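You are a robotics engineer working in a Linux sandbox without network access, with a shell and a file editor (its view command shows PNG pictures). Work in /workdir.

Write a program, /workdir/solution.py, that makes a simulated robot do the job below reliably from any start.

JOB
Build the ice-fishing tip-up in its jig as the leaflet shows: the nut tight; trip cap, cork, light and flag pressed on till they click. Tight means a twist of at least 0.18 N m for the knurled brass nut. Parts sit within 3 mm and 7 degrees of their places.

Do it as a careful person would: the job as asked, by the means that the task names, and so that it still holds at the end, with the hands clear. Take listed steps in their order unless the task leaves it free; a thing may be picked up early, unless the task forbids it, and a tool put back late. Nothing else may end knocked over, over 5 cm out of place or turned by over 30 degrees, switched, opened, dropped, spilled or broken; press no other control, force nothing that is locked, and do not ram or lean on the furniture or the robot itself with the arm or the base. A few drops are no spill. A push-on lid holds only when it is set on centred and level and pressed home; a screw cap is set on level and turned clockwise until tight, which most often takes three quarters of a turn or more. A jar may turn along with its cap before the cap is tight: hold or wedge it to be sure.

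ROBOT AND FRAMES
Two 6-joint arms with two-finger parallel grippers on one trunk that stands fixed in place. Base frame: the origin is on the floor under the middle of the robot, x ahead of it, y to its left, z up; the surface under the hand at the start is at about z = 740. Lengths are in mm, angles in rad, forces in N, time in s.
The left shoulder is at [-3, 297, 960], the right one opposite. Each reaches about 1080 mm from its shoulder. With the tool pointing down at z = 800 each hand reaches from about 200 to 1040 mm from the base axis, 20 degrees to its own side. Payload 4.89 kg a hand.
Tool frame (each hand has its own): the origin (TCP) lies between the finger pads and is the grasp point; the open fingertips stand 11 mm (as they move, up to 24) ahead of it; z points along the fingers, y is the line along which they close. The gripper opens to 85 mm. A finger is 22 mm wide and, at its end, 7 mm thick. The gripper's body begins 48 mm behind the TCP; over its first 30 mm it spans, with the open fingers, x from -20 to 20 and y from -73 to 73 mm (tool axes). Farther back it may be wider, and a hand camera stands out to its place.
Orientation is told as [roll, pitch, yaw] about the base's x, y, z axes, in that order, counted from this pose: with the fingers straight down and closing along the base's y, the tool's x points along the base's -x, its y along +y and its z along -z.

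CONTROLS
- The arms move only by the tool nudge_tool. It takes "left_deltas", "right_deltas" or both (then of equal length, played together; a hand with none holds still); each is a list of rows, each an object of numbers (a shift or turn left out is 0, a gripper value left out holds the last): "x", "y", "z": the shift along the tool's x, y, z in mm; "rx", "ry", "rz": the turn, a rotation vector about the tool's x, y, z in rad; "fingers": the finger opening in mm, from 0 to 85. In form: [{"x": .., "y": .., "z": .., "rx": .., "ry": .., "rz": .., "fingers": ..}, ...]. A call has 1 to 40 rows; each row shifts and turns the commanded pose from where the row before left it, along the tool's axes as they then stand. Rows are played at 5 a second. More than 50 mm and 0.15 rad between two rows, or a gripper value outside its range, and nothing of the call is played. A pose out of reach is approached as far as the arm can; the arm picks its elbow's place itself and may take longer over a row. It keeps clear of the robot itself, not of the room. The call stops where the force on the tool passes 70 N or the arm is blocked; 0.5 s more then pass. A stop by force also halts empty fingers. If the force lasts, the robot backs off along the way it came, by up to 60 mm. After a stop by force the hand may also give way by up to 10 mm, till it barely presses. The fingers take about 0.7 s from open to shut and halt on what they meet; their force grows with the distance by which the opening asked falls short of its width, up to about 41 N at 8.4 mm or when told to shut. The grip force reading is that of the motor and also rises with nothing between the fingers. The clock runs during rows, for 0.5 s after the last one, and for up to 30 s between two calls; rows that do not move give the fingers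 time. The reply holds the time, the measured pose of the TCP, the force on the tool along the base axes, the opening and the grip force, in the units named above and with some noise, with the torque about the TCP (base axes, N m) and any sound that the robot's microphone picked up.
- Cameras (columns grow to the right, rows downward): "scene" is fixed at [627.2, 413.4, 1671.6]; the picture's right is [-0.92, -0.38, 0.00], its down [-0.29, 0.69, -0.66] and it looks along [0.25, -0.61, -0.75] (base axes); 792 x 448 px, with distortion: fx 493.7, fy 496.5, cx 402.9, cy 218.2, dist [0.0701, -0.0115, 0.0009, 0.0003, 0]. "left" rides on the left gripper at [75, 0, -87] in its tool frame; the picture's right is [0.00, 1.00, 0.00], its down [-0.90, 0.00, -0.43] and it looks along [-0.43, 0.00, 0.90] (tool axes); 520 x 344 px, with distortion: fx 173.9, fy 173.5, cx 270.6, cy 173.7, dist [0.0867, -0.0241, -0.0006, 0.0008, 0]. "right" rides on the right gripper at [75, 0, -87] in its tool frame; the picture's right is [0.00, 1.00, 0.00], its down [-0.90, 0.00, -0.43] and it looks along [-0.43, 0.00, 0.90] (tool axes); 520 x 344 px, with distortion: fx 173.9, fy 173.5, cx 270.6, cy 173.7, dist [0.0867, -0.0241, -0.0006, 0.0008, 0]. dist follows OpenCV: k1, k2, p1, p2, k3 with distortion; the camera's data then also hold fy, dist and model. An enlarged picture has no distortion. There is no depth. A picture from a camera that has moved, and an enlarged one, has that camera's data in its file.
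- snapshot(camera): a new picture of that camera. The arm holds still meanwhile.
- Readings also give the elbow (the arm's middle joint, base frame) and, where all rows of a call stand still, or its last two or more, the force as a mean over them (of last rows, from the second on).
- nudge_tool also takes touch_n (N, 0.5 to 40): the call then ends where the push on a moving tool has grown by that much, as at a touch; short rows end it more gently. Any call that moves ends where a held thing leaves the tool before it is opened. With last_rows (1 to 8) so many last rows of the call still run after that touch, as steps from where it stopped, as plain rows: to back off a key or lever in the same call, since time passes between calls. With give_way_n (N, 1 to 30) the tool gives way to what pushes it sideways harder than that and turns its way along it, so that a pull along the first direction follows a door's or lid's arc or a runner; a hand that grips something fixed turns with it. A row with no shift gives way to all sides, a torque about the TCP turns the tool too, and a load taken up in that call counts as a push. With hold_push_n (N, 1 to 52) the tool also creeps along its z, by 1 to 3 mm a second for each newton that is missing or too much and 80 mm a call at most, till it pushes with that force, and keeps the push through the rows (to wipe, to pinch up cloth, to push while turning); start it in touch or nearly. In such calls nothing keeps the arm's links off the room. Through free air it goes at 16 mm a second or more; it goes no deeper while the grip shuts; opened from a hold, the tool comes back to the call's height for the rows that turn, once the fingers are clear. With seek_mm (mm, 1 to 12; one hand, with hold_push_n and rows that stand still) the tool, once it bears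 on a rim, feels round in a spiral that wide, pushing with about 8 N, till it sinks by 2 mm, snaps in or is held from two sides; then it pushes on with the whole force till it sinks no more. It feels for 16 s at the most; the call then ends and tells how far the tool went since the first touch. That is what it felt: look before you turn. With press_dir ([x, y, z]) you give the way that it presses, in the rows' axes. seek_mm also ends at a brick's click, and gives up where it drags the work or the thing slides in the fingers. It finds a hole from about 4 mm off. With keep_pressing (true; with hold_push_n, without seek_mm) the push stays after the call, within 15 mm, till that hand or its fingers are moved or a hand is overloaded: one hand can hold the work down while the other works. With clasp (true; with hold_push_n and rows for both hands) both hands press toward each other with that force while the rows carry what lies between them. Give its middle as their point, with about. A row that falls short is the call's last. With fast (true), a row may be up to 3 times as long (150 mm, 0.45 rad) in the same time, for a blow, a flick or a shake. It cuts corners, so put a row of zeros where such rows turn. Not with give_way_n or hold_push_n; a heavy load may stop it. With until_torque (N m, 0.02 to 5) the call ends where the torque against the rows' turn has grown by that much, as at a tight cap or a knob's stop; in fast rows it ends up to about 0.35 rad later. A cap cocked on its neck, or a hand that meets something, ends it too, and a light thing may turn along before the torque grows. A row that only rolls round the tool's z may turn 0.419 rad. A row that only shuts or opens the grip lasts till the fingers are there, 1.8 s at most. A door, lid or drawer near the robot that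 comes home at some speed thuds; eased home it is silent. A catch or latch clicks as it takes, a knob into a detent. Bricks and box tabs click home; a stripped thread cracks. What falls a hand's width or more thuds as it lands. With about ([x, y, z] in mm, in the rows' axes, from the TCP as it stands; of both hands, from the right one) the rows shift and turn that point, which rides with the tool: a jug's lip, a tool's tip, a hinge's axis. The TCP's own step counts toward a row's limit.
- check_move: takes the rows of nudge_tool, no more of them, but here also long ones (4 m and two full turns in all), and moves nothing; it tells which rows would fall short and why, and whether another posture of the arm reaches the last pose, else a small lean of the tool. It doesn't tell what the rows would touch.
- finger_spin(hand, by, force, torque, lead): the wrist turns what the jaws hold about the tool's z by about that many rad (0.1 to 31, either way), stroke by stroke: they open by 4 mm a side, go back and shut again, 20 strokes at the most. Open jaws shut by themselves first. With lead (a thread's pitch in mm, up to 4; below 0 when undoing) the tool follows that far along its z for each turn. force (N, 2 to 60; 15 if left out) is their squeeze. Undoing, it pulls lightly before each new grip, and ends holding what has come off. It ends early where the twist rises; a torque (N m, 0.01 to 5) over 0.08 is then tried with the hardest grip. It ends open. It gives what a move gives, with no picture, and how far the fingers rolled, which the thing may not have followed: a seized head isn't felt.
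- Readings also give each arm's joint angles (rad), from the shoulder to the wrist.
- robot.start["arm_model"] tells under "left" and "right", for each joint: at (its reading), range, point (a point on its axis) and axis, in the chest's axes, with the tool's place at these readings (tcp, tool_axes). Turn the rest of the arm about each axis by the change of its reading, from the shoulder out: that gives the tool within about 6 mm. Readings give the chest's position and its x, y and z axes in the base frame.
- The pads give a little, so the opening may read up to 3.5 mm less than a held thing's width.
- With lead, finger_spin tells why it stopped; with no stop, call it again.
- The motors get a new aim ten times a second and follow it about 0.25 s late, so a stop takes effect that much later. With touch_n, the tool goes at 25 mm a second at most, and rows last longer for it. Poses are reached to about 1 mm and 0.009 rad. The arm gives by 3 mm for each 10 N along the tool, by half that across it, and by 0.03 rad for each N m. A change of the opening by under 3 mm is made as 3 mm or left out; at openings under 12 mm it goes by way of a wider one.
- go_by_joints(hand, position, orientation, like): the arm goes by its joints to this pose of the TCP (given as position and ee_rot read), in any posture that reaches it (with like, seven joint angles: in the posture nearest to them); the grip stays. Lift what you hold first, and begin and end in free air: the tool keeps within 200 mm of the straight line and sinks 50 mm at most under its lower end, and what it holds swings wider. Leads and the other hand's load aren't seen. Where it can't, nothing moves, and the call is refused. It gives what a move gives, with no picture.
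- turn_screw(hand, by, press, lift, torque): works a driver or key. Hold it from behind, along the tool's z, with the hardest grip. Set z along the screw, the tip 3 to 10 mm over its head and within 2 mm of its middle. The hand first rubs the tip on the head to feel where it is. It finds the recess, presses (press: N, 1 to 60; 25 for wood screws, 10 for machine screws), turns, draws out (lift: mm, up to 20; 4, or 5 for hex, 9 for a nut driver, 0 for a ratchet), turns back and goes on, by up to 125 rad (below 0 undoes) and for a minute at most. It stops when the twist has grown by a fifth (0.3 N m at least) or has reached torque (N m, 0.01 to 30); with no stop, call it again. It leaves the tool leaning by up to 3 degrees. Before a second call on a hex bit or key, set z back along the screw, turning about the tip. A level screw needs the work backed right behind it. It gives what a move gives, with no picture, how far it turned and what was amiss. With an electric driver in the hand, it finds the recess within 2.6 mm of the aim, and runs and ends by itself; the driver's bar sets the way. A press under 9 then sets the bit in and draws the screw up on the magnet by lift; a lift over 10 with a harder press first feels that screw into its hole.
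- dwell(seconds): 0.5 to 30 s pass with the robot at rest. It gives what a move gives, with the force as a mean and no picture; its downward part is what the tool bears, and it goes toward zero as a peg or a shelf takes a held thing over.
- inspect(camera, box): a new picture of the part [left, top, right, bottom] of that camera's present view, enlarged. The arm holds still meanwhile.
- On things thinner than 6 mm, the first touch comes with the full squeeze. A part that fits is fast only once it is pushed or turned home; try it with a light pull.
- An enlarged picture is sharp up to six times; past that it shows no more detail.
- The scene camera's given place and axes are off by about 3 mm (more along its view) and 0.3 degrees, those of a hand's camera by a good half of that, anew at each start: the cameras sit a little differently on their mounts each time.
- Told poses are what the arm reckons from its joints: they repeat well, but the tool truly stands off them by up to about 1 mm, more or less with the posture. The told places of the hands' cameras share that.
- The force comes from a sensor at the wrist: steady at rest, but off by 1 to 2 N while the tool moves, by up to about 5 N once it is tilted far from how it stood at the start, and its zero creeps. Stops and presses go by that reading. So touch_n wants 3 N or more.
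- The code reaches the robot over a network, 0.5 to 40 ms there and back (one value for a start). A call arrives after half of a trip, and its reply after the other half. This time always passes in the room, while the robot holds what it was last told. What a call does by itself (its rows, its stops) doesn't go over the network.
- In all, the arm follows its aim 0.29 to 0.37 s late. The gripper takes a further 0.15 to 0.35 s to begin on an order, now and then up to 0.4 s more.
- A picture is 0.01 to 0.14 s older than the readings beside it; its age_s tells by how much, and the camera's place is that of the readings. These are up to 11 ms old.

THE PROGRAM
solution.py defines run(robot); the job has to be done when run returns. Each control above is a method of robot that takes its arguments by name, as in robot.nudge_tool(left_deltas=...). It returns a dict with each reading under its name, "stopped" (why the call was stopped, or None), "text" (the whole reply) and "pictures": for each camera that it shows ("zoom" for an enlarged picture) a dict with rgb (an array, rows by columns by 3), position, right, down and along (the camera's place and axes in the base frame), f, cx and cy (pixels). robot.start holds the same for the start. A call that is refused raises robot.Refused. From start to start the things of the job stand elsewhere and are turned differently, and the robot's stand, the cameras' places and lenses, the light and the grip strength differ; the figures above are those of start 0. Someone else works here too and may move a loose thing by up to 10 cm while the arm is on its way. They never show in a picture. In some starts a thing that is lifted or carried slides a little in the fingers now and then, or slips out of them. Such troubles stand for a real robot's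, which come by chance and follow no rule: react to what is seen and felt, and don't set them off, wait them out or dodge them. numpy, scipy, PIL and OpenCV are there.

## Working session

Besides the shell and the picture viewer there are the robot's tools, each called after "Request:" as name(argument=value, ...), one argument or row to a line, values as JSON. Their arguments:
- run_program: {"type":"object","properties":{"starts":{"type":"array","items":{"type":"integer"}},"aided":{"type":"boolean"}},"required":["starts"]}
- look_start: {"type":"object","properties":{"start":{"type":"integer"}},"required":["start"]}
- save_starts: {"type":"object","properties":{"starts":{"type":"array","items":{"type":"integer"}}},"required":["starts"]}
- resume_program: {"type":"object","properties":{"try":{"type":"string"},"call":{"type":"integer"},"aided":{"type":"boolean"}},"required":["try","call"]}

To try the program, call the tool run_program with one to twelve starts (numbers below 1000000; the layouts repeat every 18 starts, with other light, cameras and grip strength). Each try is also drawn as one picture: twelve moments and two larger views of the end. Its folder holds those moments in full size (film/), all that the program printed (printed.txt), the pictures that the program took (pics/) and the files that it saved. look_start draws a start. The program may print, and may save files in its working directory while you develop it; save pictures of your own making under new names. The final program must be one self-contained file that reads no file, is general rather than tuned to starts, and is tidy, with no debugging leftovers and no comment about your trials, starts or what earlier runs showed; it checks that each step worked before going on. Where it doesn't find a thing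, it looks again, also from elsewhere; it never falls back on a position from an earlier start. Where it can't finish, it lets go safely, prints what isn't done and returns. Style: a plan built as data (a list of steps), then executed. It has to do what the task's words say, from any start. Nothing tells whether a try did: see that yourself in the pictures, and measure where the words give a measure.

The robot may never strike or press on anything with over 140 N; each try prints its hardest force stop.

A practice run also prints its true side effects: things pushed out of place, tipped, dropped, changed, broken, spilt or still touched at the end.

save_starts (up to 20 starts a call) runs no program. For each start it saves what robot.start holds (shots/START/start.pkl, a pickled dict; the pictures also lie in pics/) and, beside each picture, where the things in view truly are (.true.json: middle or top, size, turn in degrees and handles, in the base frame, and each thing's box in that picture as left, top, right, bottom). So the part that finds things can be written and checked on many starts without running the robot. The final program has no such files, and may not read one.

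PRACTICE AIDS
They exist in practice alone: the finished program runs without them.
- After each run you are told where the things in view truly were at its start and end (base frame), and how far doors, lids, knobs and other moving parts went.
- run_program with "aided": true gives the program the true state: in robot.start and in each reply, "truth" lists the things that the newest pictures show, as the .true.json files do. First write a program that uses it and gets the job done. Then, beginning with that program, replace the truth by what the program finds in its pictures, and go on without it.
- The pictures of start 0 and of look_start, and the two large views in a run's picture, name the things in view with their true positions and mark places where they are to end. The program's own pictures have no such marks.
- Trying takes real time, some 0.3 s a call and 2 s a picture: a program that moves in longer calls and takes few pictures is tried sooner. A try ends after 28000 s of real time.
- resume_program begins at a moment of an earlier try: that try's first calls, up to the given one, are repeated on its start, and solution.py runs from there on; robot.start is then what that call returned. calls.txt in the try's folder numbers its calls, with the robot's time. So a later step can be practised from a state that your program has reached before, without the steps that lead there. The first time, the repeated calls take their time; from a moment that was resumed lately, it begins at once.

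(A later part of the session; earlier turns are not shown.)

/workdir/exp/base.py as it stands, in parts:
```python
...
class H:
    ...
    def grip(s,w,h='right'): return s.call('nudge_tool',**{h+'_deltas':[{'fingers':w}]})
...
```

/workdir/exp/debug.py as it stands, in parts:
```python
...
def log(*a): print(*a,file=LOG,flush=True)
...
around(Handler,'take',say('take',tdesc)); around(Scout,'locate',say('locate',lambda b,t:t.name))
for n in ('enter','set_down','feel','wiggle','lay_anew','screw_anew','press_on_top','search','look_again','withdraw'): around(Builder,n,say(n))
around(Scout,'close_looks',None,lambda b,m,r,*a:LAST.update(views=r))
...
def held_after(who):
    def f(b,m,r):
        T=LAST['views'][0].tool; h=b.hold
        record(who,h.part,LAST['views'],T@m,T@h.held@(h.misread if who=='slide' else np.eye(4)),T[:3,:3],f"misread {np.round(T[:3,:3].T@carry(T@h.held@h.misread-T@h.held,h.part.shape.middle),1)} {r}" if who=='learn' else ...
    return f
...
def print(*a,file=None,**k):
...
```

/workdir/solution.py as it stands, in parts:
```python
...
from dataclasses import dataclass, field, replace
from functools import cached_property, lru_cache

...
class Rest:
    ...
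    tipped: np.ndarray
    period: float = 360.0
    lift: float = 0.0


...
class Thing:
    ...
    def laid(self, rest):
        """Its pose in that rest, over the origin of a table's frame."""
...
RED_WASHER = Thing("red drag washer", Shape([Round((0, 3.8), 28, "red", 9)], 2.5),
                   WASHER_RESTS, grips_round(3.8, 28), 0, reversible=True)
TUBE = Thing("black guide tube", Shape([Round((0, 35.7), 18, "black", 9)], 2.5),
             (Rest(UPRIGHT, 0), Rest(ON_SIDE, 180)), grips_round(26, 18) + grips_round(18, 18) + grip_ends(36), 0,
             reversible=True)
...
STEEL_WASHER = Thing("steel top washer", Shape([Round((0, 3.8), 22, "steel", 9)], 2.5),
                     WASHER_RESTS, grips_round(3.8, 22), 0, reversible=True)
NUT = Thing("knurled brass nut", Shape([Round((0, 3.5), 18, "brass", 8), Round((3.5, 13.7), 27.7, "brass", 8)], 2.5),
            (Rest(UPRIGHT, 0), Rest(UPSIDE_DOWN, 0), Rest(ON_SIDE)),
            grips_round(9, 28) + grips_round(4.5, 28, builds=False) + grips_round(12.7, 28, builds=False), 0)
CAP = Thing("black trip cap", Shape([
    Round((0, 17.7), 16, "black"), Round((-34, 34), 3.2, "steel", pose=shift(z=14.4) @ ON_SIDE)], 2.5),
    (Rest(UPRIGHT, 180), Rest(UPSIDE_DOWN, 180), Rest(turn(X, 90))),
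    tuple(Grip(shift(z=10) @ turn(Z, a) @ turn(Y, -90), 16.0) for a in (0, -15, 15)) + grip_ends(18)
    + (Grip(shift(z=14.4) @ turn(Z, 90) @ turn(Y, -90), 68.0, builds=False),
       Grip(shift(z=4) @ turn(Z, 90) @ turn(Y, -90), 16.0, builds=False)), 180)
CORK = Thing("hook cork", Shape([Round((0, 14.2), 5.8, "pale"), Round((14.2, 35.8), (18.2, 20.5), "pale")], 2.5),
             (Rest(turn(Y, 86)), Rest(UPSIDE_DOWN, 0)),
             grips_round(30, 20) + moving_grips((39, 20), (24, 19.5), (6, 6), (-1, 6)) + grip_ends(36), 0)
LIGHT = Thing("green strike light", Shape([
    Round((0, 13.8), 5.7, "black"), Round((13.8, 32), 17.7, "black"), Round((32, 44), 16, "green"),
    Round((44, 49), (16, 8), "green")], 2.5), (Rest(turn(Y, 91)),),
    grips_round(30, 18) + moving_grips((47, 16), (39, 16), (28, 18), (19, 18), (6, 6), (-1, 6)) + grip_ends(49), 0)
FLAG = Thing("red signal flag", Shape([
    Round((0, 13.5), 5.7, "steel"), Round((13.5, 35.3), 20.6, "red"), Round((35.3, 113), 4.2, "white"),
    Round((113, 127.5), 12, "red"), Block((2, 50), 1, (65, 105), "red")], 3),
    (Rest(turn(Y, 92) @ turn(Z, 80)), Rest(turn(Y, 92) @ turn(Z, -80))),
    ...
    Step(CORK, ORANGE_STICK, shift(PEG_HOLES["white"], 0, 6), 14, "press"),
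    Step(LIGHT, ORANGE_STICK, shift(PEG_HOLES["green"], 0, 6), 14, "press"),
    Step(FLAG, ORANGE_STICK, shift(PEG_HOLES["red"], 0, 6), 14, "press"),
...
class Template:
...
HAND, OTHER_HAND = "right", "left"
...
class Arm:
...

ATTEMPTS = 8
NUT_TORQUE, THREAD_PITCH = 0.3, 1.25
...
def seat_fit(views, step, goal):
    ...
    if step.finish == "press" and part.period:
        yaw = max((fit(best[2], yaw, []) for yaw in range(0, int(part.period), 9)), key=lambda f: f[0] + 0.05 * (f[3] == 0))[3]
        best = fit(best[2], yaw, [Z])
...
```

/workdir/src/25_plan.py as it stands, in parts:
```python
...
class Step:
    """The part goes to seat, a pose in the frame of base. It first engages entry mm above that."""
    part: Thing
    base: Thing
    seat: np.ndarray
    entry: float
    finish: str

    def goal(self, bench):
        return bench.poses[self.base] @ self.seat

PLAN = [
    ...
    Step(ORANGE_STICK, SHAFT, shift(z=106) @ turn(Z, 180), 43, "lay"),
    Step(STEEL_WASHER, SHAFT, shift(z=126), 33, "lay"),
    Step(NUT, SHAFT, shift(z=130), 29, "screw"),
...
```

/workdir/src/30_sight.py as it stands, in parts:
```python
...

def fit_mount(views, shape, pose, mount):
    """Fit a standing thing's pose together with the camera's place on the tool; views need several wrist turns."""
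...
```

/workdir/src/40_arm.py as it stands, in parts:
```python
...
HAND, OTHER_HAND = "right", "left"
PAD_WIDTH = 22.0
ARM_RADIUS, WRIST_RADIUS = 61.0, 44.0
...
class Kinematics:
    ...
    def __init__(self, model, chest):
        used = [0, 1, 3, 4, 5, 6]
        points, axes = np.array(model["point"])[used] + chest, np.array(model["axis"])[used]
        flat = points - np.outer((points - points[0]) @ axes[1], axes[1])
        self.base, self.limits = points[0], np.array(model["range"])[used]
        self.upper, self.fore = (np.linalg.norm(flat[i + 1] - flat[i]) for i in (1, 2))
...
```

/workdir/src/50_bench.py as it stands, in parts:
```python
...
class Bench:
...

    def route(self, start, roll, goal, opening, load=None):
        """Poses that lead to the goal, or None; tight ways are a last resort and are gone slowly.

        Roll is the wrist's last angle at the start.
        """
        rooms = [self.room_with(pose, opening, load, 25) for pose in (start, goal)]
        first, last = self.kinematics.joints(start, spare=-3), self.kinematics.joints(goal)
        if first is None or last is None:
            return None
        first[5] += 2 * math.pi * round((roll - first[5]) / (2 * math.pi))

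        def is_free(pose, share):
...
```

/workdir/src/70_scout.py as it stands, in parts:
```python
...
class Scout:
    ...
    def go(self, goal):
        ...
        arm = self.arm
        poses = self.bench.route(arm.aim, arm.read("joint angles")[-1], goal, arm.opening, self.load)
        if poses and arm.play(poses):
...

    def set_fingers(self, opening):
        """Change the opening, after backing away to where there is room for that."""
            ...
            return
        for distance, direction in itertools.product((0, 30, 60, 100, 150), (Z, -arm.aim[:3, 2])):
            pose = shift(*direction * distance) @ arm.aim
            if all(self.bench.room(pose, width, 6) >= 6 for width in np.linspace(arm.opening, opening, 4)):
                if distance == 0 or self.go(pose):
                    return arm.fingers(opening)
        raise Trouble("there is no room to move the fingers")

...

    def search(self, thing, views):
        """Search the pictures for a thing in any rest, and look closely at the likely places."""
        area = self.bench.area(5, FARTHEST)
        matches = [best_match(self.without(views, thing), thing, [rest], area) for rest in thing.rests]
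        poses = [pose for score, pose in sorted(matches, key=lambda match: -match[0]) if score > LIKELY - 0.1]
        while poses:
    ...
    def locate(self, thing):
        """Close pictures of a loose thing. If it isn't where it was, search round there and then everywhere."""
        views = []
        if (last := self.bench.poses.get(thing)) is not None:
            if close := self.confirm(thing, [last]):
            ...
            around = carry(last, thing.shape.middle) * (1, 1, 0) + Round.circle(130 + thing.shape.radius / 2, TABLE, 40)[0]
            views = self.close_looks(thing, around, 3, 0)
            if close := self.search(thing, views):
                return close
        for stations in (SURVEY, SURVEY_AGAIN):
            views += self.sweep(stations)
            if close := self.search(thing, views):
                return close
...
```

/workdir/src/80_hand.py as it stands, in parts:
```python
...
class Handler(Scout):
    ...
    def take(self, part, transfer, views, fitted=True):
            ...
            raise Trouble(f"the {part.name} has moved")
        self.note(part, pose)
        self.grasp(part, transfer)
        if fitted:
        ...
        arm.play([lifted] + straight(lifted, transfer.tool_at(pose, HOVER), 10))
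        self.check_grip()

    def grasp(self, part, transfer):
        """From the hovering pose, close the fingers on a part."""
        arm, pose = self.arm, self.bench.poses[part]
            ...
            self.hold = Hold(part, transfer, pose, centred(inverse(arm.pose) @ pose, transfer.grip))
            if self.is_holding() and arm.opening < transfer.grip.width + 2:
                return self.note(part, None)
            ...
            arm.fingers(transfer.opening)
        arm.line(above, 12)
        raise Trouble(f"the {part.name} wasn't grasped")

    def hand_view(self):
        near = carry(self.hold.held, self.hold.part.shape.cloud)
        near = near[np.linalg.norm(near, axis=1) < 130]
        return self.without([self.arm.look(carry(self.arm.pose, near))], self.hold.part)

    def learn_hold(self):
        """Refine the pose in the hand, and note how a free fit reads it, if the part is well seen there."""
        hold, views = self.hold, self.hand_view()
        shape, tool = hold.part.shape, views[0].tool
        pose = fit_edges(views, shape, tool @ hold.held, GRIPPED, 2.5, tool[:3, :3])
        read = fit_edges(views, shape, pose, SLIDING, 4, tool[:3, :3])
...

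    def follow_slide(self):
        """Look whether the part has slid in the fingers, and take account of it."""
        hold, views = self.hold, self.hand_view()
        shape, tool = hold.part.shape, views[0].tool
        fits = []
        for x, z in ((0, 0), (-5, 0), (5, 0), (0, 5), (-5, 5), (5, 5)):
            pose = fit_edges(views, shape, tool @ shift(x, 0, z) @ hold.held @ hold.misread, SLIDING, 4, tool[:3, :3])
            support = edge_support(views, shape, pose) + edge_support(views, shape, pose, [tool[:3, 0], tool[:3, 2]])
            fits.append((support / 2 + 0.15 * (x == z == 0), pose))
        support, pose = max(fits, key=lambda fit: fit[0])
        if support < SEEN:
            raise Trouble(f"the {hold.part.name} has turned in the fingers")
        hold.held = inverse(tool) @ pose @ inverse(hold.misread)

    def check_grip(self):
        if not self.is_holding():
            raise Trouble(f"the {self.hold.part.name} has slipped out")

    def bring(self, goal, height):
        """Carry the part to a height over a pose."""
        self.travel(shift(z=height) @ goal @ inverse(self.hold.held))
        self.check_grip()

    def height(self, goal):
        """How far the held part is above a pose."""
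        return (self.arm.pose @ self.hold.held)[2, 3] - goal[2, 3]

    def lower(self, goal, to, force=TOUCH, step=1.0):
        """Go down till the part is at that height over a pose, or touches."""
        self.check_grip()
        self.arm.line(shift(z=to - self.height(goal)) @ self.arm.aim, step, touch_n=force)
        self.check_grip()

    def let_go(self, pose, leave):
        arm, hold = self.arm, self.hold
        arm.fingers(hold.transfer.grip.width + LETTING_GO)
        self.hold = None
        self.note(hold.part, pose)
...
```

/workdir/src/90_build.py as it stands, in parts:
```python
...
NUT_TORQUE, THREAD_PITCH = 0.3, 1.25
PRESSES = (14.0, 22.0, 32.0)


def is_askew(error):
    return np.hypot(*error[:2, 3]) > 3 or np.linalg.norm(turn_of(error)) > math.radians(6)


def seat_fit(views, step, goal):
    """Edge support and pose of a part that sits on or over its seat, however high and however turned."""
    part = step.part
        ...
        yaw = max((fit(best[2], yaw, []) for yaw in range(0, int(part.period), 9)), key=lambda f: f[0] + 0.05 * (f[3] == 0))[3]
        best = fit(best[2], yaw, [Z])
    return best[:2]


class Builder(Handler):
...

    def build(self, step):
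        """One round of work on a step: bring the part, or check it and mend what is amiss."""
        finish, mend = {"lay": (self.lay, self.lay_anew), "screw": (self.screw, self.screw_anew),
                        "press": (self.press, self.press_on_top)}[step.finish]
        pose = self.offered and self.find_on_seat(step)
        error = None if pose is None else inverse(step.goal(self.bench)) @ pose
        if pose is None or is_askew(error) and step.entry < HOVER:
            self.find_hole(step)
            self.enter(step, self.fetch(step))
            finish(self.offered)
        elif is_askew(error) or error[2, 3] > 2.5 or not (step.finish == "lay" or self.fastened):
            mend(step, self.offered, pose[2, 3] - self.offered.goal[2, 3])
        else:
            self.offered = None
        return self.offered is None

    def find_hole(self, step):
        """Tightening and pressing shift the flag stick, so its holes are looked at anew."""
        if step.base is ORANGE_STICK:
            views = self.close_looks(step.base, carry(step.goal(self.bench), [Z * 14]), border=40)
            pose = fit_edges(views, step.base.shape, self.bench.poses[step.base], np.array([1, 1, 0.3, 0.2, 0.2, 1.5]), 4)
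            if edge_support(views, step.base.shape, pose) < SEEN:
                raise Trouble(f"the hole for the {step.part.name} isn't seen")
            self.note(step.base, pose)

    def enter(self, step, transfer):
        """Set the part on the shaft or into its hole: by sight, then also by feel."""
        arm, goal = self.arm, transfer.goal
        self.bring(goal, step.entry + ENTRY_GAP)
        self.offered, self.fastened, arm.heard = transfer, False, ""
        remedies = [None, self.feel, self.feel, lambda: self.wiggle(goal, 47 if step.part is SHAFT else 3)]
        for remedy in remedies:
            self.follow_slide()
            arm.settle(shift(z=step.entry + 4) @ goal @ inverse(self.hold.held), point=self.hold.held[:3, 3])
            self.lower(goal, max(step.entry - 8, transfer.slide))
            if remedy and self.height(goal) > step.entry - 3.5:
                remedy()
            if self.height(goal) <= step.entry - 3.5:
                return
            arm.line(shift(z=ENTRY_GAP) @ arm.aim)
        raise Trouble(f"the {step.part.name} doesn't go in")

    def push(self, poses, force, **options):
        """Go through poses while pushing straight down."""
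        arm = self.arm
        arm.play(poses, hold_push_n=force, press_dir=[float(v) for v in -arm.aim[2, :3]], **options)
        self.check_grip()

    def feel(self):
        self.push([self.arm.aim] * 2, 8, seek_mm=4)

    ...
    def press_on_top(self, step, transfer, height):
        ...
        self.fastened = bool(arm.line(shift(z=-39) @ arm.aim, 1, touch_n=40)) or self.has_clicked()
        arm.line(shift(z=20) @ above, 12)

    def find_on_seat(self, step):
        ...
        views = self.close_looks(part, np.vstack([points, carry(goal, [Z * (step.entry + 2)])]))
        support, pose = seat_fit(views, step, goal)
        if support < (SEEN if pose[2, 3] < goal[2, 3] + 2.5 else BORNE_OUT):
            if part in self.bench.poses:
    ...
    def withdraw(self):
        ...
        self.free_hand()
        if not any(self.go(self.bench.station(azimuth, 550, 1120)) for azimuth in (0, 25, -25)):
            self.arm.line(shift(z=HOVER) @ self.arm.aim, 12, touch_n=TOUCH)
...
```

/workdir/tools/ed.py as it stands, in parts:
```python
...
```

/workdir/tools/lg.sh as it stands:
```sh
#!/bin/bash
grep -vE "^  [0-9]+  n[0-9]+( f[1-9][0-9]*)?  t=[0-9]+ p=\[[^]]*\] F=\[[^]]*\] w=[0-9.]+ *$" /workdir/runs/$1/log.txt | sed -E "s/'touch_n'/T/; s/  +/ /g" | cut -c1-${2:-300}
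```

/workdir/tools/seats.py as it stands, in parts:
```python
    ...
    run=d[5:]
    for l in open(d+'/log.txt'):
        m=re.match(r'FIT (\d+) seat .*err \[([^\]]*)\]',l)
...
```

```bash
cd /workdir; cp -r src exp/src_018; cat > /tmp/e1.py <<'E'
exec(open('/workdir/tools/ed.py').read())
# --- sight: displacement of an outline in the picture
sub('30','''def fit_mount(''','''def seen_shift(view, shape, pose, other):
    """How far (mm) the shape's edges move in the picture between two poses."""
    points = shape.edges(carry(inverse(pose), view.eye))[0]
    before, after = carry(pose, points), carry(other, points)
    moves = (view.project(after) - view.project(before)) * view.local(before)[:, 2:] / view.focal
    return math.sqrt((moves ** 2).sum(axis=1) @ view.sees(before) / max(1, view.sees(before).sum()))


def fit_mount(''')
# --- route
sub('50','''    def route(self, start, roll, goal, opening, load=None):
        """Poses that lead to the goal, or None; tight ways are a last resort and are gone slowly.

        Roll is the wrist's last angle at the start.
        """
        rooms = [self.room_with(pose, opening, load, 25) for pose in (start, goal)]
        first, last = self.kinematics.joints(start, spare=-3), self.kinematics.joints(goal)
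        if first is None or last is None:
            return None
        first[5] += 2 * math.pi * round((roll - first[5]) / (2 * math.pi))
''','''    def route(self, start, joints, goal, opening, load=None):
        """Poses that lead from a pose with some joint readings to the goal, or None.

        Tight ways are a last resort and are gone slowly.
        """
        rooms = [self.room_with(pose, opening, load, 25) for pose in (start, goal)]
        first, last = self.kinematics.joints(start, spare=-3), self.kinematics.joints(goal)
        if self.room(goal, opening) <= 0:
            return None
        first = joints if first is None else first
        first[5] += 2 * math.pi * round((joints[5] - first[5]) / (2 * math.pi))
''')
sub('40','''        used = [0, 1, 3, 4, 5, 6]
        points, axes = np.array(model["point"])[used] + chest, np.array(model["axis"])[used]''','''        points, axes = np.array(model["point"])[JOINTS] + chest, np.array(model["axis"])[JOINTS]''')
sub('40','np.array(model["range"])[used]','np.array(model["range"])[JOINTS]')
sub('40','PAD_WIDTH = 22.0','JOINTS = [0, 1, 3, 4, 5, 6]\nPAD_WIDTH = 22.0')
sub('70','arm.read("joint angles")[-1]','arm.read("joint angles")[JOINTS]')
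sub('70','''        for distance, direction in itertools.product((0, 30, 60, 100, 150), (Z, -arm.aim[:3, 2])):
            pose = shift(*direction * distance) @ arm.aim
            if all(self.bench.room(pose, width, 6) >= 6 for width in np.linspace(arm.opening, opening, 4)):
                if distance == 0 or self.go(pose):
                    return arm.fingers(opening)
''','''        inward = unit((self.bench.kinematics.base - arm.aim[:3, 3]) * (1, 1, 0))
        ways = itertools.product((30, 60, 100, 150), (Z, -arm.aim[:3, 2], unit(Z + inward)))
        for pose in [arm.aim] + [shift(*way * distance) @ arm.aim for distance, way in ways] + self.retreats():
            if all(self.bench.room(pose, width, 6) >= 6 for width in np.linspace(arm.opening, opening, 4)):
                if pose is arm.aim or self.go(pose):
                    return arm.fingers(opening)
''')
sub('70','''    def set_fingers(self''','''    def retreats(self):
        return [self.bench.station(azimuth, 550, 1120) for azimuth in (0, 25, -25)]

    def set_fingers(self''')
sub('90','''self.go(self.bench.station(azimuth, 550, 1120)) for azimuth in (0, 25, -25)''','''self.go(pose) for pose in self.retreats()''')
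# --- search on top of things
sub('70','''    def search(self, thing, views):
        """Search the pictures for a thing in any rest, and look closely at the likely places."""
        area = self.bench.area(5, FARTHEST)
        matches = [best_match(self.without(views, thing), thing, [rest], area) for rest in thing.rests]
''','''    def levels(self, thing):
        """Where a thing may lie: outlines and heights of the table and of the flat tops on it."""
        levels = [(self.bench.area(5, FARTHEST), 0.0)]
        for shelf in (JIG, HOLDER, PALE_STICK, ORANGE_STICK):
            if (pose := self.bench.poses.get(shelf)) is not None and thing.shape.radius < 45:
                deck = shelf.shape.solids[0]
                top = carry(pose @ deck.pose, deck.hull())[:, 2].max()
                levels.append((outline_of(carry(pose, shelf.shape.hull)), top - TABLE))
        return levels

    def search(self, thing, views, levels):
        """Search the pictures for a thing in any rest, and look closely at the likely places."""
        matches = [best_match(self.without(views, thing), thing, [replace(rest, lift=rest.lift + height)], area)
                   for area, height in levels for rest in thing.rests if not (height and rest.lift)]
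''')
sub('70','''        views = []
        if (last := self''','''        views, levels = [], self.levels(thing)
        if (last := self''')
sub('70','''            views = self.close_looks(thing, around, 3, 0)
            if close := self.search(thing, views):''','''            views = self.close_looks(thing, around, 3, 0)
            if close := self.search(thing, views, levels[:1]) or self.search(thing, views, levels[1:]):''')
sub('70','''            views += self.sweep(stations)
            if close := self.search(thing, views):''','''            views += self.sweep(stations)
            if close := self.search(thing, views, levels):''')
# --- hand
sub('80','''            if self.is_holding() and arm.opening < transfer.grip.width + 2:''','''            if self.is_holding() and arm.opening < transfer.grip.width + (2 if transfer.grip.skew is None else 10):''')
sub('80','''        arm.fingers(hold.transfer.grip.width + LETTING_GO)
        self.hold = None''','''        arm.fingers(max(hold.transfer.grip.width, arm.opening) + LETTING_GO)
        self.hold = None''')
s=open('/workdir/src/80_hand.py').read()
a=s.index('    def follow_slide'); b=s.index('    def check_grip')
s=s[:a]+'''    def follow_slide(self):
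        """Look whether the part has slid or swung in the fingers, and take account of it.

        A change that hardly shows in the picture is as likely a trick of the light, and is passed over.
        """
        hold, views = self.hold, self.hand_view()
        shape, tool = hold.part.shape, views[0].tool
        before = hold.held @ hold.misread

        def fit(slide):
            pose = fit_edges(views, shape, tool @ slide @ before, SLIDING, 4, tool[:3, :3])
            return (edge_support(views, shape, pose) + edge_support(views, shape, pose, [tool[:3, 0], tool[:3, 2]])) / 2, pose

        support, pose = fit(np.eye(4))
        slides = [shift(x, 0, z) for x, z in ((-5, 0), (5, 0), (0, 5), (0, -5), (-5, 5), (5, 5))]
        if support < 0.7:
            slides += [about(Z * 15, turn(Y, angle)) for angle in range(-45, 46, 5)]
        other, other_pose = max(map(fit, slides), key=lambda result: result[0])
        if other > support + 0.15:
            support, pose = other, other_pose
        if support < SEEN + 0.05:
            raise Trouble(f"the {hold.part.name} has turned in the fingers")
        moved = seen_shift(views[0], shape, tool @ before, pose)
        if moved > 0.9:
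            hold.held = inverse(tool) @ pose @ inverse(hold.misread)
        return moved

    def follow_touch(self, rise):
        """A touch shows the part to be that much higher than was thought; the error lies along the line of sight."""
        hold = self.hold
        sight = unit((hold.held[:3, 3] - self.arm.mount[:3, 3]) * (1, 0, 1))
        slope = sight @ self.arm.pose[2, :3]
        hold.held = shift(*sight * np.clip(rise * slope / (slope ** 2 + 0.08), -5, 5)) @ hold.held

'''+s[b:]
open('/workdir/src/80_hand.py','w').write(s)
sub('80','''        try:
            self.check_grip()
            self.set_down(hold.transfer.grip.squared(hold.origin), hold.transfer.come, anyhow=True)
''','''        goal = hold.transfer.grip.squared(hold.origin)
        if self.bench.room(shift(z=4) @ goal @ inverse(hold.held), arm.opening) <= 0:
            goal = hold.transfer.tool_at(hold.origin) @ hold.held
            goal = shift(z=max(0, TABLE - underside(hold.part, goal))) @ goal
        try:
            self.check_grip()
            self.set_down(goal, hold.transfer.come, anyhow=True)
''')
# --- plan
sub('25','''    """The part goes to seat, a pose in the frame of base. It first engages entry mm above that."""''','''    """The part goes to seat, a pose in the frame of base. It first engages entry mm above that.

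    It counts as seen there from a score of proof on.
    """''')
sub('25','''    finish: str

''','''    finish: str
    proof: float = 0.32

''')
sub('25','33, "lay")','33, "lay", proof=0.7)')
# --- build
sub('90','''        best = fit(best[2], yaw, [Z])
    return best[:2]
''','''        best = fit(best[2], yaw, [Z])
    return best[0] + 0.6 * colour_support(views, part.shape, best[1]), best[1]
''')
sub('90','"""Edge support and pose of a part','"""Score and pose of a part')
sub('90','''        if support < (SEEN if pose[2, 3] < goal[2, 3] + 2.5 else BORNE_OUT):''','''        if score < step.proof + 0.15 * (pose[2, 3] > goal[2, 3] + SEATED):''')
sub('90','support, pose = seat_fit(','score, pose = seat_fit(')
sub('90','''        self.note(part, pose)
        if step.base is SHAFT:''','''        high = pose[2, 3] - goal[2, 3]
        self.note(part, shift(z=-high * (high < SEATED)) @ pose)
        if step.base is SHAFT:''')
sub('90','''PRESSES = (14.0, 22.0, 32.0)


def is_askew(error):
    return np.hypot(*error[:2, 3]) > 3 or np.linalg.norm(turn_of(error)) > math.radians(6)
''','''PRESSES = (14.0, 22.0, 32.0)
SEATED, SQUARE = 3.5, 4.5


def is_askew(error):
    return np.hypot(*error[:2, 3]) > 4 or np.linalg.norm(turn_of(error)) > math.radians(6)
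''')
s=open('/workdir/src/90_build.py').read()
a=s.index('    def build(self'); b=s.index('    def find_hole')
s=s[:a]+'''    def build(self, step):
        """One round of work on a step: bring the part, or check it and mend what is amiss."""
        finish, mend = {"lay": (self.lay, self.lay_anew), "screw": (self.screw, self.screw_anew),
                        "press": (self.press, self.press_on_top)}[step.finish]
        pose = self.offered and self.find_on_seat(step)
        error = None if pose is None else inverse(step.goal(self.bench)) @ pose
        if self.offered and step.finish == "press" and self.has_clicked():
            self.note(step.part, step.goal(self.bench) if pose is None else pose)
            if pose is not None and abs(heading(error[:3, 0])) > SQUARE:
                self.twist(step, self.offered, heading(error[:3, 0]))
                return False
        elif pose is None or is_askew(error) and step.entry < HOVER:
            self.find_hole(step)
            self.enter(step, self.fetch(step))
            finish(self.offered)
            return False
        elif is_askew(error) or error[2, 3] > SEATED or not (step.finish == "lay" or self.fastened):
            mend(step, self.offered, pose[2, 3] - self.offered.goal[2, 3])
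            return False
        self.offered = None
        return True

'''+s[b:]
a=s.index('    def enter(self'); b=s.index('    def push(')
s=s[:a]+'''    def enter(self, step, transfer):
        """Set the part on the shaft or into its hole: by sight, then also by touch and feel."""
        arm, goal = self.arm, transfer.goal
        inside = step.entry - min(9, step.entry / 2 + 0.5)
        self.bring(goal, step.entry + ENTRY_GAP)
        self.offered, self.fastened, arm.heard = transfer, False, ""
        twist = (lambda: self.wiggle(goal, 47 if step.part is SHAFT else 3))
        for remedy in (None, None, lambda: self.feel(4), twist, lambda: self.feel(7)):
            if self.follow_slide() > 4:
                self.bring(goal, step.entry + ENTRY_GAP)
                self.follow_slide()
            arm.settle(shift(z=step.entry + 5) @ goal @ inverse(self.hold.held), point=self.hold.held[:3, 3])
            self.lower(goal, max(inside - 3, transfer.slide))
            rise = step.entry - 1 - self.height(goal)
            if remedy and self.height(goal) > inside:
                remedy()
                self.lower(goal, min(self.height(goal) - 1, max(inside - 3, transfer.slide)))
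            if self.height(goal) <= inside:
                return
            arm.line(shift(z=step.entry + ENTRY_GAP - self.height(goal)) @ arm.aim, 8)
            self.follow_touch(rise)
        raise Trouble(f"the {step.part.name} doesn't go in")

'''+s[b:]
open('/workdir/src/90_build.py','w').write(s)
sub('90','''    def feel(self):
        self.push([self.arm.aim] * 2, 8, seek_mm=4)''','''    def feel(self, width):
        self.push([self.arm.aim] * 2, 8, seek_mm=width)''')
sub('90','''        arm.line(shift(z=20) @ above, 12)
''','''        arm.line(above, 12)

    def twist(self, step, transfer, degrees):
        """Turn a part that has clicked home back by the angle by which it stands askew."""
        pose = about(transfer.goal[:3, 3], turn(Z, degrees)) @ transfer.goal
        pose[:3, 3] = self.bench.poses[step.part][:3, 3]
        transfer = self.hover_over(replace(transfer, goal=pose), 0, transfer.grip.width + LETTING_GO)
        self.note(step.part, pose)
        self.grasp(step.part, transfer)
        back = about(pose[:3, 3], turn(Z, -degrees))
        self.arm.line(back @ self.arm.aim, 1, until_torque=0.5)
        self.let_go(back @ pose, transfer.leave)
''')
E
python /tmp/e1.py && cat > /tmp/s2.py <<'E'
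import sys; sys.path.insert(0,'tools')
from lib import *
import re,collections
out=collections.defaultdict(lambda:[[],[]])
for d in sorted(glob.glob('runs/01[58]_start*')):
    run=d[5:]; step=None
    for l in open(d+'/log.txt'):
        if l.startswith('STEP'): step=int(l.split()[1])
        m=re.match(r'FIT (\d+) (seat|hole) .*err \[([^\]]*)\]',l)
        if not m or step<7: continue
        F=loadfit(run,int(m[1])); err=np.array(m[3].split(),float); vs=F['views']
        if not vs: continue
        if m[2]=='seat' and step>7:
            if np.linalg.norm(err)<4.5:
                sc,p=seat_fit(vs,PLAN[step],F['pose']); out[step][0].append(sc)
        else:
            nx=PLAN[8] if m[2]=='seat' else PLAN[step]
            if m[2]=='seat': g=[P for S,P in vs[0].covers if S is SHAFT.shape][0]@nx.seat
            else: g=F['out']@nx.seat
            for v in vs: v.covers=[c for c in v.covers if c[0] is not nx.part.shape]+[(F['thing'].shape,F['out'])]
            sc,p=seat_fit(vs,nx,g); out[PLAN.index(nx)][1].append(sc)
for k,(a,b) in sorted(out.items()): print(PLAN[k].part.name,len(a),len(b),np.sort(a)[:5].round(2),np.sort(b)[::-1][:6].round(2))
E
time python /tmp/s2.py
```

```text
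black trip cap 19 18 [0.66 0.67 0.77 0.77 0.8 ] [ 0.17  0.07 -0.03 -0.03 -0.04 -0.07]
hook cork 25 23 [0.56 0.63 0.64 0.67 0.67] [0.23 0.18 0.17 0.08 0.07 0.06]
green strike light 17 26 [0.33 0.34 0.34 0.36 0.37] [ 0.39  0.21  0.2   0.2   0.09 -0.01]
red signal flag 17 25 [0.46 0.48 0.52 0.53 0.53] [0.83 0.58 0.17 0.14 0.12 0.11]
real	3m51.327s
user	3m50.003s
sys	0m1.209s
```

```bash
cd /workdir; cat > /tmp/e2.py <<'E'
exec(open('/workdir/tools/ed.py').read())
sub('25','''["green"], 0, 6), 14, "press")''','''["green"], 0, 6), 14, "press", proof=0.26)''')
sub('90','range(0, int(part.period), 9)','range(-part.period // 2, part.period // 2, 9)')
sub('20','''    period: float = 360.0
    reversible''','''    period: int = 360
    reversible''')
sub('90','min(9, step.entry / 2 + 0.5)','min(9, step.entry / 2)')
sub('90','ATTEMPTS = 8','ATTEMPTS = 10')
sub('90','''        twist = (lambda: self.wiggle(goal, 47 if step.part is SHAFT else 3))
        for remedy in (None, None, lambda: self.feel(4), twist, lambda: self.feel(7)):''','''        wiggle = partial(self.wiggle, goal, 47 if step.part is SHAFT else 3)
        for remedy in (None, None, partial(self.feel, 4), wiggle, partial(self.feel, 7)):''')
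sub('10','import cached_property, lru_cache','import cached_property, lru_cache, partial')
sub('/workdir/exp/debug.py',"'press_on_top','search'","'press_on_top','twist','search'")
sub('/workdir/exp/debug.py',"else r or '')","else r if isinstance(r,str) else f'shift {r:.1f}')")
E
python /tmp/e2.py; cat > exp/inject.py <<'E'
ONCE=set()
def once(k):
    if k in ONCE: return False
    ONCE.add(k); log('INJECT',k); return True
_enter=Builder.enter
def enter(self,step,tr):
    p,h=step.part,self.hold
    sight=unit((h.held[:3,3]-self.arm.mount[:3,3])*(1,0,1))
    def lie(M):
        new=M@h.held; h.misread=inverse(new)@h.held@h.misread; h.held=new
    if p is SHAFT and once('shaft yaw'): lie(h.held@turn(Z,25)@inverse(h.held))
    if p is RED_WASHER and once('red sight'): lie(shift(*5*sight))
    if p is TUBE and once('tube sight'): lie(shift(*-5*sight))
    if p is CORK and once('cork side'): lie(shift(0,4,0))
    if p in (CAP,FLAG) and once('yaw '+p.name): lie(h.held@turn(Z,11)@inverse(h.held))
    if p is STEEL_WASHER and once('washer on stick'):
        self.set_down(shift(38,0,0)@tr.goal,Z,anyhow=True); self.note(p,fallen(p,tr.goal)); raise Trouble('injected drop')
    if p is LIGHT and once('light on jig'):
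        g=self.bench.poses[JIG]@shift(0,60,30)@inverse(shift(*step.goal(self.bench)[:3,3]))@tr.goal
        g=shift(*(carry(self.bench.poses[JIG],[25,60,140])-tr.goal[:3,3]))@tr.goal
        self.bring(g,0); self.let_go(fallen(p,g),Z); raise Trouble('injected drop')
    return _enter(self,step,tr)
Builder.enter=enter
_lay=Builder.lay
def lay(self,tr):
    p=self.hold.part
    if p in (PALE_STICK,ORANGE_STICK) and once('askew '+p.name):
        self.arm.line(about(tr.goal[:3,3],turn(Z,5))@self.arm.aim); self.lower(tr.goal,-3,8,3); return self.let_go(tr.goal,tr.leave)
    return _lay(self,tr)
Builder.lay=lay
_tighten=Builder.tighten
def tighten(self,tr,height):
    if once('nut loose'):
        self.arm.call("finger_spin", hand=HAND, by=10, force=20, torque=NUT_TORQUE, lead=THREAD_PITCH)
        return self.arm.line(shift(z=HOVER) @ self.arm.aim, 12)
    return _tighten(self,tr,height)
Builder.tighten=tighten
E
cat tools/build.sh; cat exp/debug.py exp/inject.py > /tmp/di.py; bash tools/build.sh /tmp/di.py; python -c "
import sys,time; sys.path.insert(0,'tools')
from lib import *
for t in (NUT,LIGHT,FLAG,ORANGE_STICK):
    t0=time.time(); Template(t.shape,t.laid(t.rests[0])); print(t.name,time.time()-t0)
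B=state('018_start5','build8'); S=pickle.load(open('runs/018_start5/state_build8.pkl','rb'))
import solution
print(B.kinematics.pose(np.array([-0.67, -0.084, 1.89, 1.806, 1.571, -0.672])).round(2))"
```

```text
#!/bin/bash
cd /workdir; python3 - "$@" <<'P'
import sys,glob
parts=[open(f).read().strip('\n') for f in sorted(glob.glob('src/*.py'))+sys.argv[1:]]
open('solution.py','w').write('\n\n\n'.join(parts)+'\n')
P
python3 -m py_compile solution.py
knurled brass nut 0.009793519973754883
green strike light 0.019007205963134766
red signal flag 0.029722929000854492
orange flag stick 0.04027819633483887
[[  -1.     -0.     -0.    492.23]
 [  -0.      1.     -0.   -591.72]
 [   0.     -0.     -1.   1050.06]
 [   0.      0.      0.      1.  ]]
```

Request:
run_program(
  starts=[2,13],
  aided=true,
)

```text
start 2: the program ran to its end; ended at 979 s after 400 calls; force stops 3, the hardest at 80 N; side effects: none; picture: runs/019_start2/film.png
truly, at the start (base frame, mm): spool shaft middle [910.0, -460.0, 824.0], turned -90.0 degrees; line spool middle [667.0, -564.0, 758.0], turned 9.0 degrees; red drag washer middle [870.0, 10.0, 756.0], turned -90.0 degrees; black guide tube middle [783.0, -583.0, 758.0], turned 165.0 degrees; pale cross stick middle [961.0, -50.0, 750.0], turned -84.0 degrees; orange flag stick middle [772.0, 4.0, 750.0], turned 89.0 degrees; steel top washer middle [870.0, 65.0, 756.0], turned -90.0 degrees; knurled brass nut middle [772.0, -318.0, 747.0], turned -90.0 degrees; black trip cap middle [950.0, -400.0, 749.0], turned 161.0 degrees; red signal flag middle [774.0, -419.0, 746.0], turned -116.0 degrees; green strike light middle [745.0, -544.0, 749.0], turned -179.0 degrees; hook cork middle [958.0, -283.0, 749.0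], turned 24.0 degrees
truly, at the end (base frame, mm): spool shaft middle [890.0, -235.0, 824.0], turned -90.0 degrees; line spool middle [890.0, -235.0, 793.0], turned 153.0 degrees; red drag washer middle [890.0, -235.0, 813.0], turned -98.0 degrees; black guide tube middle [889.0, -235.0, 833.0], turned -168.0 degrees; pale cross stick middle [889.0, -235.0, 861.0], turned 90.0 degrees; orange flag stick middle [889.0, -235.0, 861.0], turned -180.0 degrees; steel top washer middle [927.0, -235.0, 873.0], turned -180.0 degrees; knurled brass nut middle [772.0, -318.0, 747.0], turned -90.0 degrees; black trip cap middle [950.0, -400.0, 749.0], turned 161.0 degrees; red signal flag middle [774.0, -419.0, 747.0], turned -116.0 degrees; green strike light middle [745.0, -544.0, 749.0], turned -179.0 degrees; hook cork middle [698.0, -288.0, 749.0], turned 131.0 degrees
Setback: the arm was stopped on its way.
Setback: the arm was stopped on its way.
Setback: the arm was stopped on its way.
Setback: injected drop.
Setback: there is no way to take the steel top washer.
Setback: there is no way to take the steel top washer.
Setback: there is no way to take the steel top washer.
Setback: there is no way to take the steel top washer.
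Setback: there is no way to take the steel top washer.
Setback: there is no way to take the steel top washer.
Setback: there is no way to take the steel top washer.
Setback: there is no way to take the steel top washer.
Setback: there is no way to take the steel top washer.
Giving up: the steel top washer can't be put in place.
Not done: steel top washer, knurled brass nut, black trip cap, hook cork, green strike light, red signal flag.

start 13: the program ran to its end; ended at 1040 s after 407 calls; force stops 0; side effects: none; picture: runs/019_start13/film.png
truly, at the start (base frame, mm): spool shaft middle [910.0, -460.0, 824.0], turned -90.0 degrees; line spool middle [750.0, -497.0, 758.0], turned 88.0 degrees; red drag washer middle [870.0, 10.0, 756.0], turned -90.0 degrees; black guide tube middle [751.0, -343.0, 758.0], turned 116.0 degrees; pale cross stick middle [712.0, 28.0, 750.0], turned -88.0 degrees; orange flag stick middle [798.0, 70.0, 750.0], turned 105.0 degrees; steel top washer middle [870.0, 65.0, 756.0], turned -90.0 degrees; knurled brass nut middle [836.0, -561.0, 747.0], turned 122.0 degrees; black trip cap middle [826.0, -670.0, 749.0], turned 141.0 degrees; red signal flag middle [810.0, -333.0, 749.0], turned -92.0 degrees; green strike light middle [959.0, -506.0, 749.0], turned -64.0 degrees; hook cork middle [822.0, -615.0, 749.0], turned -54.0 degrees
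truly, at the end (base frame, mm): spool shaft middle [890.0, -235.0, 824.0], turned -90.0 degrees; line spool middle [889.0, -234.0, 793.0], turned -124.0 degrees; red drag washer middle [890.0, -235.0, 813.0], turned -143.0 degrees; black guide tube middle [890.0, -235.0, 833.0], turned 118.0 degrees; pale cross stick middle [891.0, -235.0, 861.0], turned -90.0 degrees; orange flag stick middle [891.0, -235.0, 861.0], turned 180.0 degrees; steel top washer middle [927.0, -235.0, 873.0], turned -165.0 degrees; knurled brass nut middle [836.0, -561.0, 747.0], turned 122.0 degrees; black trip cap middle [826.0, -670.0, 749.0], turned 141.0 degrees; red signal flag middle [700.0, -639.0, 747.0], turned -165.0 degrees; green strike light middle [959.0, -506.0, 749.0], turned -64.0 degrees; hook cork middle [822.0, -615.0, 749.0], turned -54.0 degrees
Setback: the orange flag stick isn't found.
Setback: injected drop.
Setback: there is no way to take the steel top washer.
Setback: there is no way to take the steel top washer.
Setback: there is no way to take the steel top washer.
Setback: there is no way to take the steel top washer.
Setback: there is no way to take the steel top washer.
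Setback: there is no way to take the steel top washer.
Setback: there is no way to take the steel top washer.
Setback: there is no way to take the steel top washer.
Setback: there is no way to take the steel top washer.
Giving up: the steel top washer can't be put in place.
Not done: steel top washer, knurled brass nut, black trip cap, hook cork, green strike light, red signal flag.
```

```bash
cd /workdir; f(){ bash tools/lg.sh $1 170 | grep -vE "^FIT [0-9]+ (confirm|hover|learn)|^spot|> locate| f0 |n11 \{T: 7|n5 \{T: 10" | sed -E 's/from \[/[/; s/ lean / /; s/stopped in row//; s/t=[0-9]+ //'; }; f 019_start2 | awk '/^STEP 0/,/^STEP 1/'; echo ...;  f 019_start2 | awk '/^STEP 2/,/^STEP 6/' | grep -v "^> take" | cut -c1-260 | head -64
```

```text
STEP 0 spool shaft call 59
> take spool shaft cost 0.1 w8 tilt 0/0 slide 0.0 goal [ 890.3 -235. 745.4] [286s]
INJECT shaft yaw
> enter [295s]
FIT 6 slide shaft moved [ 0. -0. -0.] [ 0. -0. 0.] edge 0.82/0.62 at [ 891.4 -234.3 778.9] err [ 1.1 -0.7 -1.8] shift 0.9
 78 n17 {T: 5.0} p=[890.7, -235.0, 916.6] F=[0.1, 0.0, 0.7] w=7.9  10: TOUCH
 lower [12] [-0.1 0. 28.5] [-0.1 0.1 -0.2] height 22.9
FIT 7 slide shaft moved [-0. 0. 0.] [ 0. -0. 0.] edge 0.84/0.73 at [ 890.2 -235. 778.9] err [ 0.9 -0.4 -1.9] shift 0.9
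 82 n18 {T: 5.0} p=[891.0, -235.0, 916.7] F=[0.2, 0.0, 0.7] w=7.9  11: TOUCH
 lower [12] [ 0.1 -0.1 29.7] [-0.1 0.1 -0.2] height 23.1
FIT 8 slide shaft moved [-0. 0. -0.] [ 0. -0. -0.] edge 0.83/0.69 at [ 890.5 -235. 779.1] err [ 1.1 -0.4 -1.7] shift 0.2
 86 n18 {T: 5.0} p=[891.0, -235.0, 916.7] F=[0.1, -0.1, 0.8] w=7.9  12: TOUCH
 lower [12] [ 0.1 0. 29.8] [-0.1 0.1 -0.2] height 23.0
> feel [314s]
 87 n2 {'hold_push_n': 8, 'press_dir': [-0.0, 0.0, 1.0], 'seek_mm': 4} p=[890.3, -236.2, 915.2] F=[1.0, 0.4, 6.5] w=7.9 the right tool went since the first touch: [
 88 n10 {T: 5.0} p=[890.5, -236.2, 915.2] F=[0.3, 0.1, 0.5] w=7.9  5: TOUCH
 lower [12] [ 1.1 -0.6 21.5] [ 0.2 -0.5 -0.9] height 21.5
FIT 9 slide shaft moved [ 0. -0. -0.] [-0. 0. 0.] edge 0.81/0.58 at [ 889.9 -236.6 778.4] err [ 1.6 -1. -3.4] shift 0.9
 95 n17 {T: 5.0} p=[890.9, -235.0, 915.2] F=[0.3, -0.3, 0.7] w=7.9  13: TOUCH
 lower [12] [ 0.4 -0.3 28.8] [-0.2 0.1 0.2] height 21.5
> wiggle [338s]
 96 n40 {'hold_push_n': 5.0, 'press_dir': [-0.0, 0.0, 1.0], 'until_torque': 0.4} p=[890.0, -234.9, 891.3] F=[-0.8, -0.2, 4.1] w=7.9 
 97 n1 {T: 5.0} p=[890.1, -234.9, 891.3] F=[-0.4, -0.2, 4.3] w=7.9 
 lower [-3.4] [-0.6 0.2 -2.4] [-0.1 0.1 0.2] height -2.4
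FIT 10 seat shaft moved [ 0.3 -0. 0.7] [-0. -0.1 -0. ] edge 0.81/0.59 at [ 890.6 -235. 746.2] err [0.4 0. 1.4] yaw -0.0/-87.0 askew False fastened False
STEP 1 line spool call 104
...
STEP 2 red drag washer call 129
INJECT red sight
> enter [423s]
FIT 19 slide washer moved [ 0. 0. -0.] [-0. -0. -0.] edge 0.95/0.87 at [ 890.6 -234.4 921.2] err [-0.5 0.6 -0.9] shift 0.1
 147 n18 {T: 5.0} p=[890.4, -241.8, 920.7] F=[-0.3, 0.8, 0.4] w=28.1 
 lower [81] [ 0. -0.3 98.3] [-0.1 -0. -0.2] height 81.6
 148 n24 {T: 8.0} p=[890.4, -241.4, 851.7] F=[0.1, 0.4, 0.5] w=28.1 
 lower [12. 8. 3.] [ 0.1 -0.2 81.6] [-0.1 -0. -0.2] height 12.6
FIT 20 seat washer moved [-0.1 0.6 -0.4] [-0.1 0. 0. ] edge 0.92/0.75 at [ 890.4 -234.4 811. ] err [ 0.3 0.6 -0.1] askew False fastened False
STEP 3 black guide tube call 155
INJECT tube sight
> enter [463s]
FIT 24 slide tube moved [-0. 0. -0.] [ 0. -0. 0.] edge 0.87/0.86 at [ 894.4 -234.1 913.1] err [ 0.5 -0.2 -0. ] shift 0.0
 172 n17 {T: 5.0} p=[893.3, -234.3, 939.4] F=[-0.8, -0.2, 0.1] w=17.6  7: TOUCH
 lower [77] [ 0.1 0.3 93.4] [-0. -0.3 -0. ] height 91.3
FIT 25 slide tube moved [0. 0. 0.] [ 0. -0. 0.] edge 0.81/0.64 at [ 898.5 -234.5 910.8] err [ 4.6 -0.5 -2.4] shift 0.5
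 176 n18 {T: 5.0} p=[889.2, -234.9, 928.3] F=[-0.8, 0.0, -0.1] w=17.6 
 lower [77] [ 0. -0. 94.3] [-0.1 -0.1 -0. ] height 77.6
 177 n27 {T: 8.0} p=[889.2, -234.9, 850.6] F=[-1.4, -0.1, 6.0] w=17.6 
 lower [-3. 8. 3.] [-0.3 -0.2 77.6] [-0.1 -0.1 -0. ] height -0.1
FIT 26 seat tube moved [-0.3 0. -0.5] [ 0.2 -0.1 -0. ] edge 0.93/0.80 at [ 890.2 -234.7 814.9] err [ 0.1 0.3 -0.2] askew False fastened False
STEP 4 pale cross stick call 184
> set_down [501s]
 197 n6 {T: 5.0} p=[763.6, -655.3, 782.0] F=[0.0, -0.1, -0.4] w=22.1 
 lower [10] [-0.1 0.2 32.8] [-0.2 0.2 0. ] height 9.4
 198 n16 {T: 3.5} p=[763.8, -655.2, 770.7] F=[-0.8, 0.1, 0.6] w=22.1  15: TOUCH
 lower [-6. 3.5] [-0.2 0.4 9.4] [-0. -0.1 -0. ] height -1.8
> enter [528s]
FIT 32 slide stick moved [ 0. 0. -0.] [ 0. -0. 0.] edge 0.82/0.79 at [ 891. -234.9 915.9] err [-0. 0.1 -0.3] shift 0.4
 217 n17 {T: 5.0} p=[890.9, -262.1, 916.7] F=[-0.1, -0.2, -0.3] w=22.1 
 lower [41] [ 0.4 0.2 57.6] [-0. 0. -0.2] height 40.7
INJECT askew pale cross stick
 219 n15 {T: 8} p=[893.1, -262.2, 886.1] F=[-0.3, 0.1, 0.2] w=22.1  14: TOUCH
 lower [-3 8 3] [ 1. -0.3 40.5] [-0. 0. 4.6] height 10.1
FIT 33 seat stick moved [ 0.7 -1.3 1.3] [0.1 0.1 0.9] edge 0.31/0.23 at [ 891.1 -236.1 852.7] err [ 0.1 -0.1 -8.5] yaw 90.8/95.0 askew False fastened False
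STEP 5 orange flag stick call 226
> enter [567s]
FIT 37 slide stick moved [-0.1 0. 2.8] [-0. 2.4 0.1] edge 0.89/0.73 at [ 890. -235.3 903.1] err [-0.5 -0.3 -0.1] shift 1.5
 241 n17 {T: 5.0} p=[862.9, -235.0, 908.8] F=[0.0, -0.1, -0.2] w=22.1 
 lower [31] [-0.1 -0.1 47.5] [ 0.1 0.1 -0.1] height 30.9
INJECT askew orange flag stick
 243 n12 {T: 8} p=[863.5, -237.1, 887.7] F=[-0.5, -0.5, 0.7] w=22.1  11: TOUCH
 lower [-3 8 3] [ 0.9 0.4 30.8] [0.1 0.1 4.8] height 9.9
FIT 38 seat stick moved [0. 0. 0.] [-0. 0. 0.] edge 0.23/0.22 at [ 890.6 -235.1 851.4] err [-1.4 -1.1 -9.7] yaw 180.0/-175.0 NOT FOUND
 256 n15 p=[827.3, -218.4, 882.0] F=[-7.8, 2.1, -7.6] w=86.0 stops so far: 1, the hardest at 80 N  6: the force on the tool passed its limit at 80 N (
PRINT Setback: the arm was stopped on its way.
 257 n9 p=[822.4, -222.8, 898.0] F=[-11.2, 0.2, -10.8] w=85.6 stops so far: 2, the hardest at 80 N  5: the force on the tool passed its limit at 75 N 
PRINT Setback: the arm was stopped on its way.
 258 n6 p=[831.2, -245.8, 925.7] F=[-0.8, -0.5, -1.5] w=85.2 stops so far: 3, the hardest at 80 N  5: the force on the tool passed its limit at 74 N (
PRINT Setback: the arm was stopped on its way.
> look_again [611s]
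 259 n18 p=[669.0, -638.8, 1084.4] F=[-0.2, 0.0, 0.2] w=85.2 stops so far: 3, the hardest at 80 N
 261 n11 p=[708.8, -384.6, 1078.2] F=[-0.1, -0.6, 0.1] w=85.2 stops so far: 3, the hardest at 80 N
 263 n11 p=[643.8, -134.0, 1079.6] F=[0.1, -0.2, 0.0] w=85.2 stops so far: 3, the hardest at 80 N
 265 n11 p=[486.6, 71.7, 1079.6] F=[0.3, -0.3, -0.1] w=85.2 stops so far: 3, the hardest at 80 N
 267 n8 p=[615.3, 197.3, 1079.9] F=[-0.3, 0.0, -0.1] w=85.2 stops so far: 3, the hardest at 80 N
 269 n8 p=[748.1, 44.1, 1079.9] F=[-0.7, 0.5, -0.3] w=85.2 stops so far: 3, the hardest at 80 N
 271 n8 p=[839.0, -135.7, 1079.8] F=[-0.6, 0.8, 0.0] w=85.2 stops so far: 3, the hardest at 80 N
 273 n8 p=[884.6, -332.8, 1079.5] F=[-0.6, 0.5, 0.0] w=85.2 stops so far: 3, the hardest at 80 N
 275 n8 p=[882.1, -534.9, 1078.9] F=[-0.3, 0.4, 0.1] w=85.2 stops so far: 3, the hardest at 80 N
 277 n8 p=[829.3, -730.0, 1079.8] F=[-0.7, 0.1, -0.1] w=85.2 stops so far: 3, the hardest at 80 N
 279 n18 p=[865.8, -240.1, 1017.2] F=[-0.7, -0.2, -0.3] w=85.2 stops so far: 3, the hardest at 80 N
 281 n23 p=[824.5, -174.5, 987.8] F=[-1.0, -1.0, -0.8] w=85.2 stops so far: 3, the hardest at 80 N
FIT 40 seat stick moved [-0.3 0.3 0.5] [-0.2 -0.1 -0.2] edge 0.83/0.80 at [ 890.3 -234.8 851.9] err [0.3 0.2 0.8] yaw 179.8/180.0 askew False fastened False
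```

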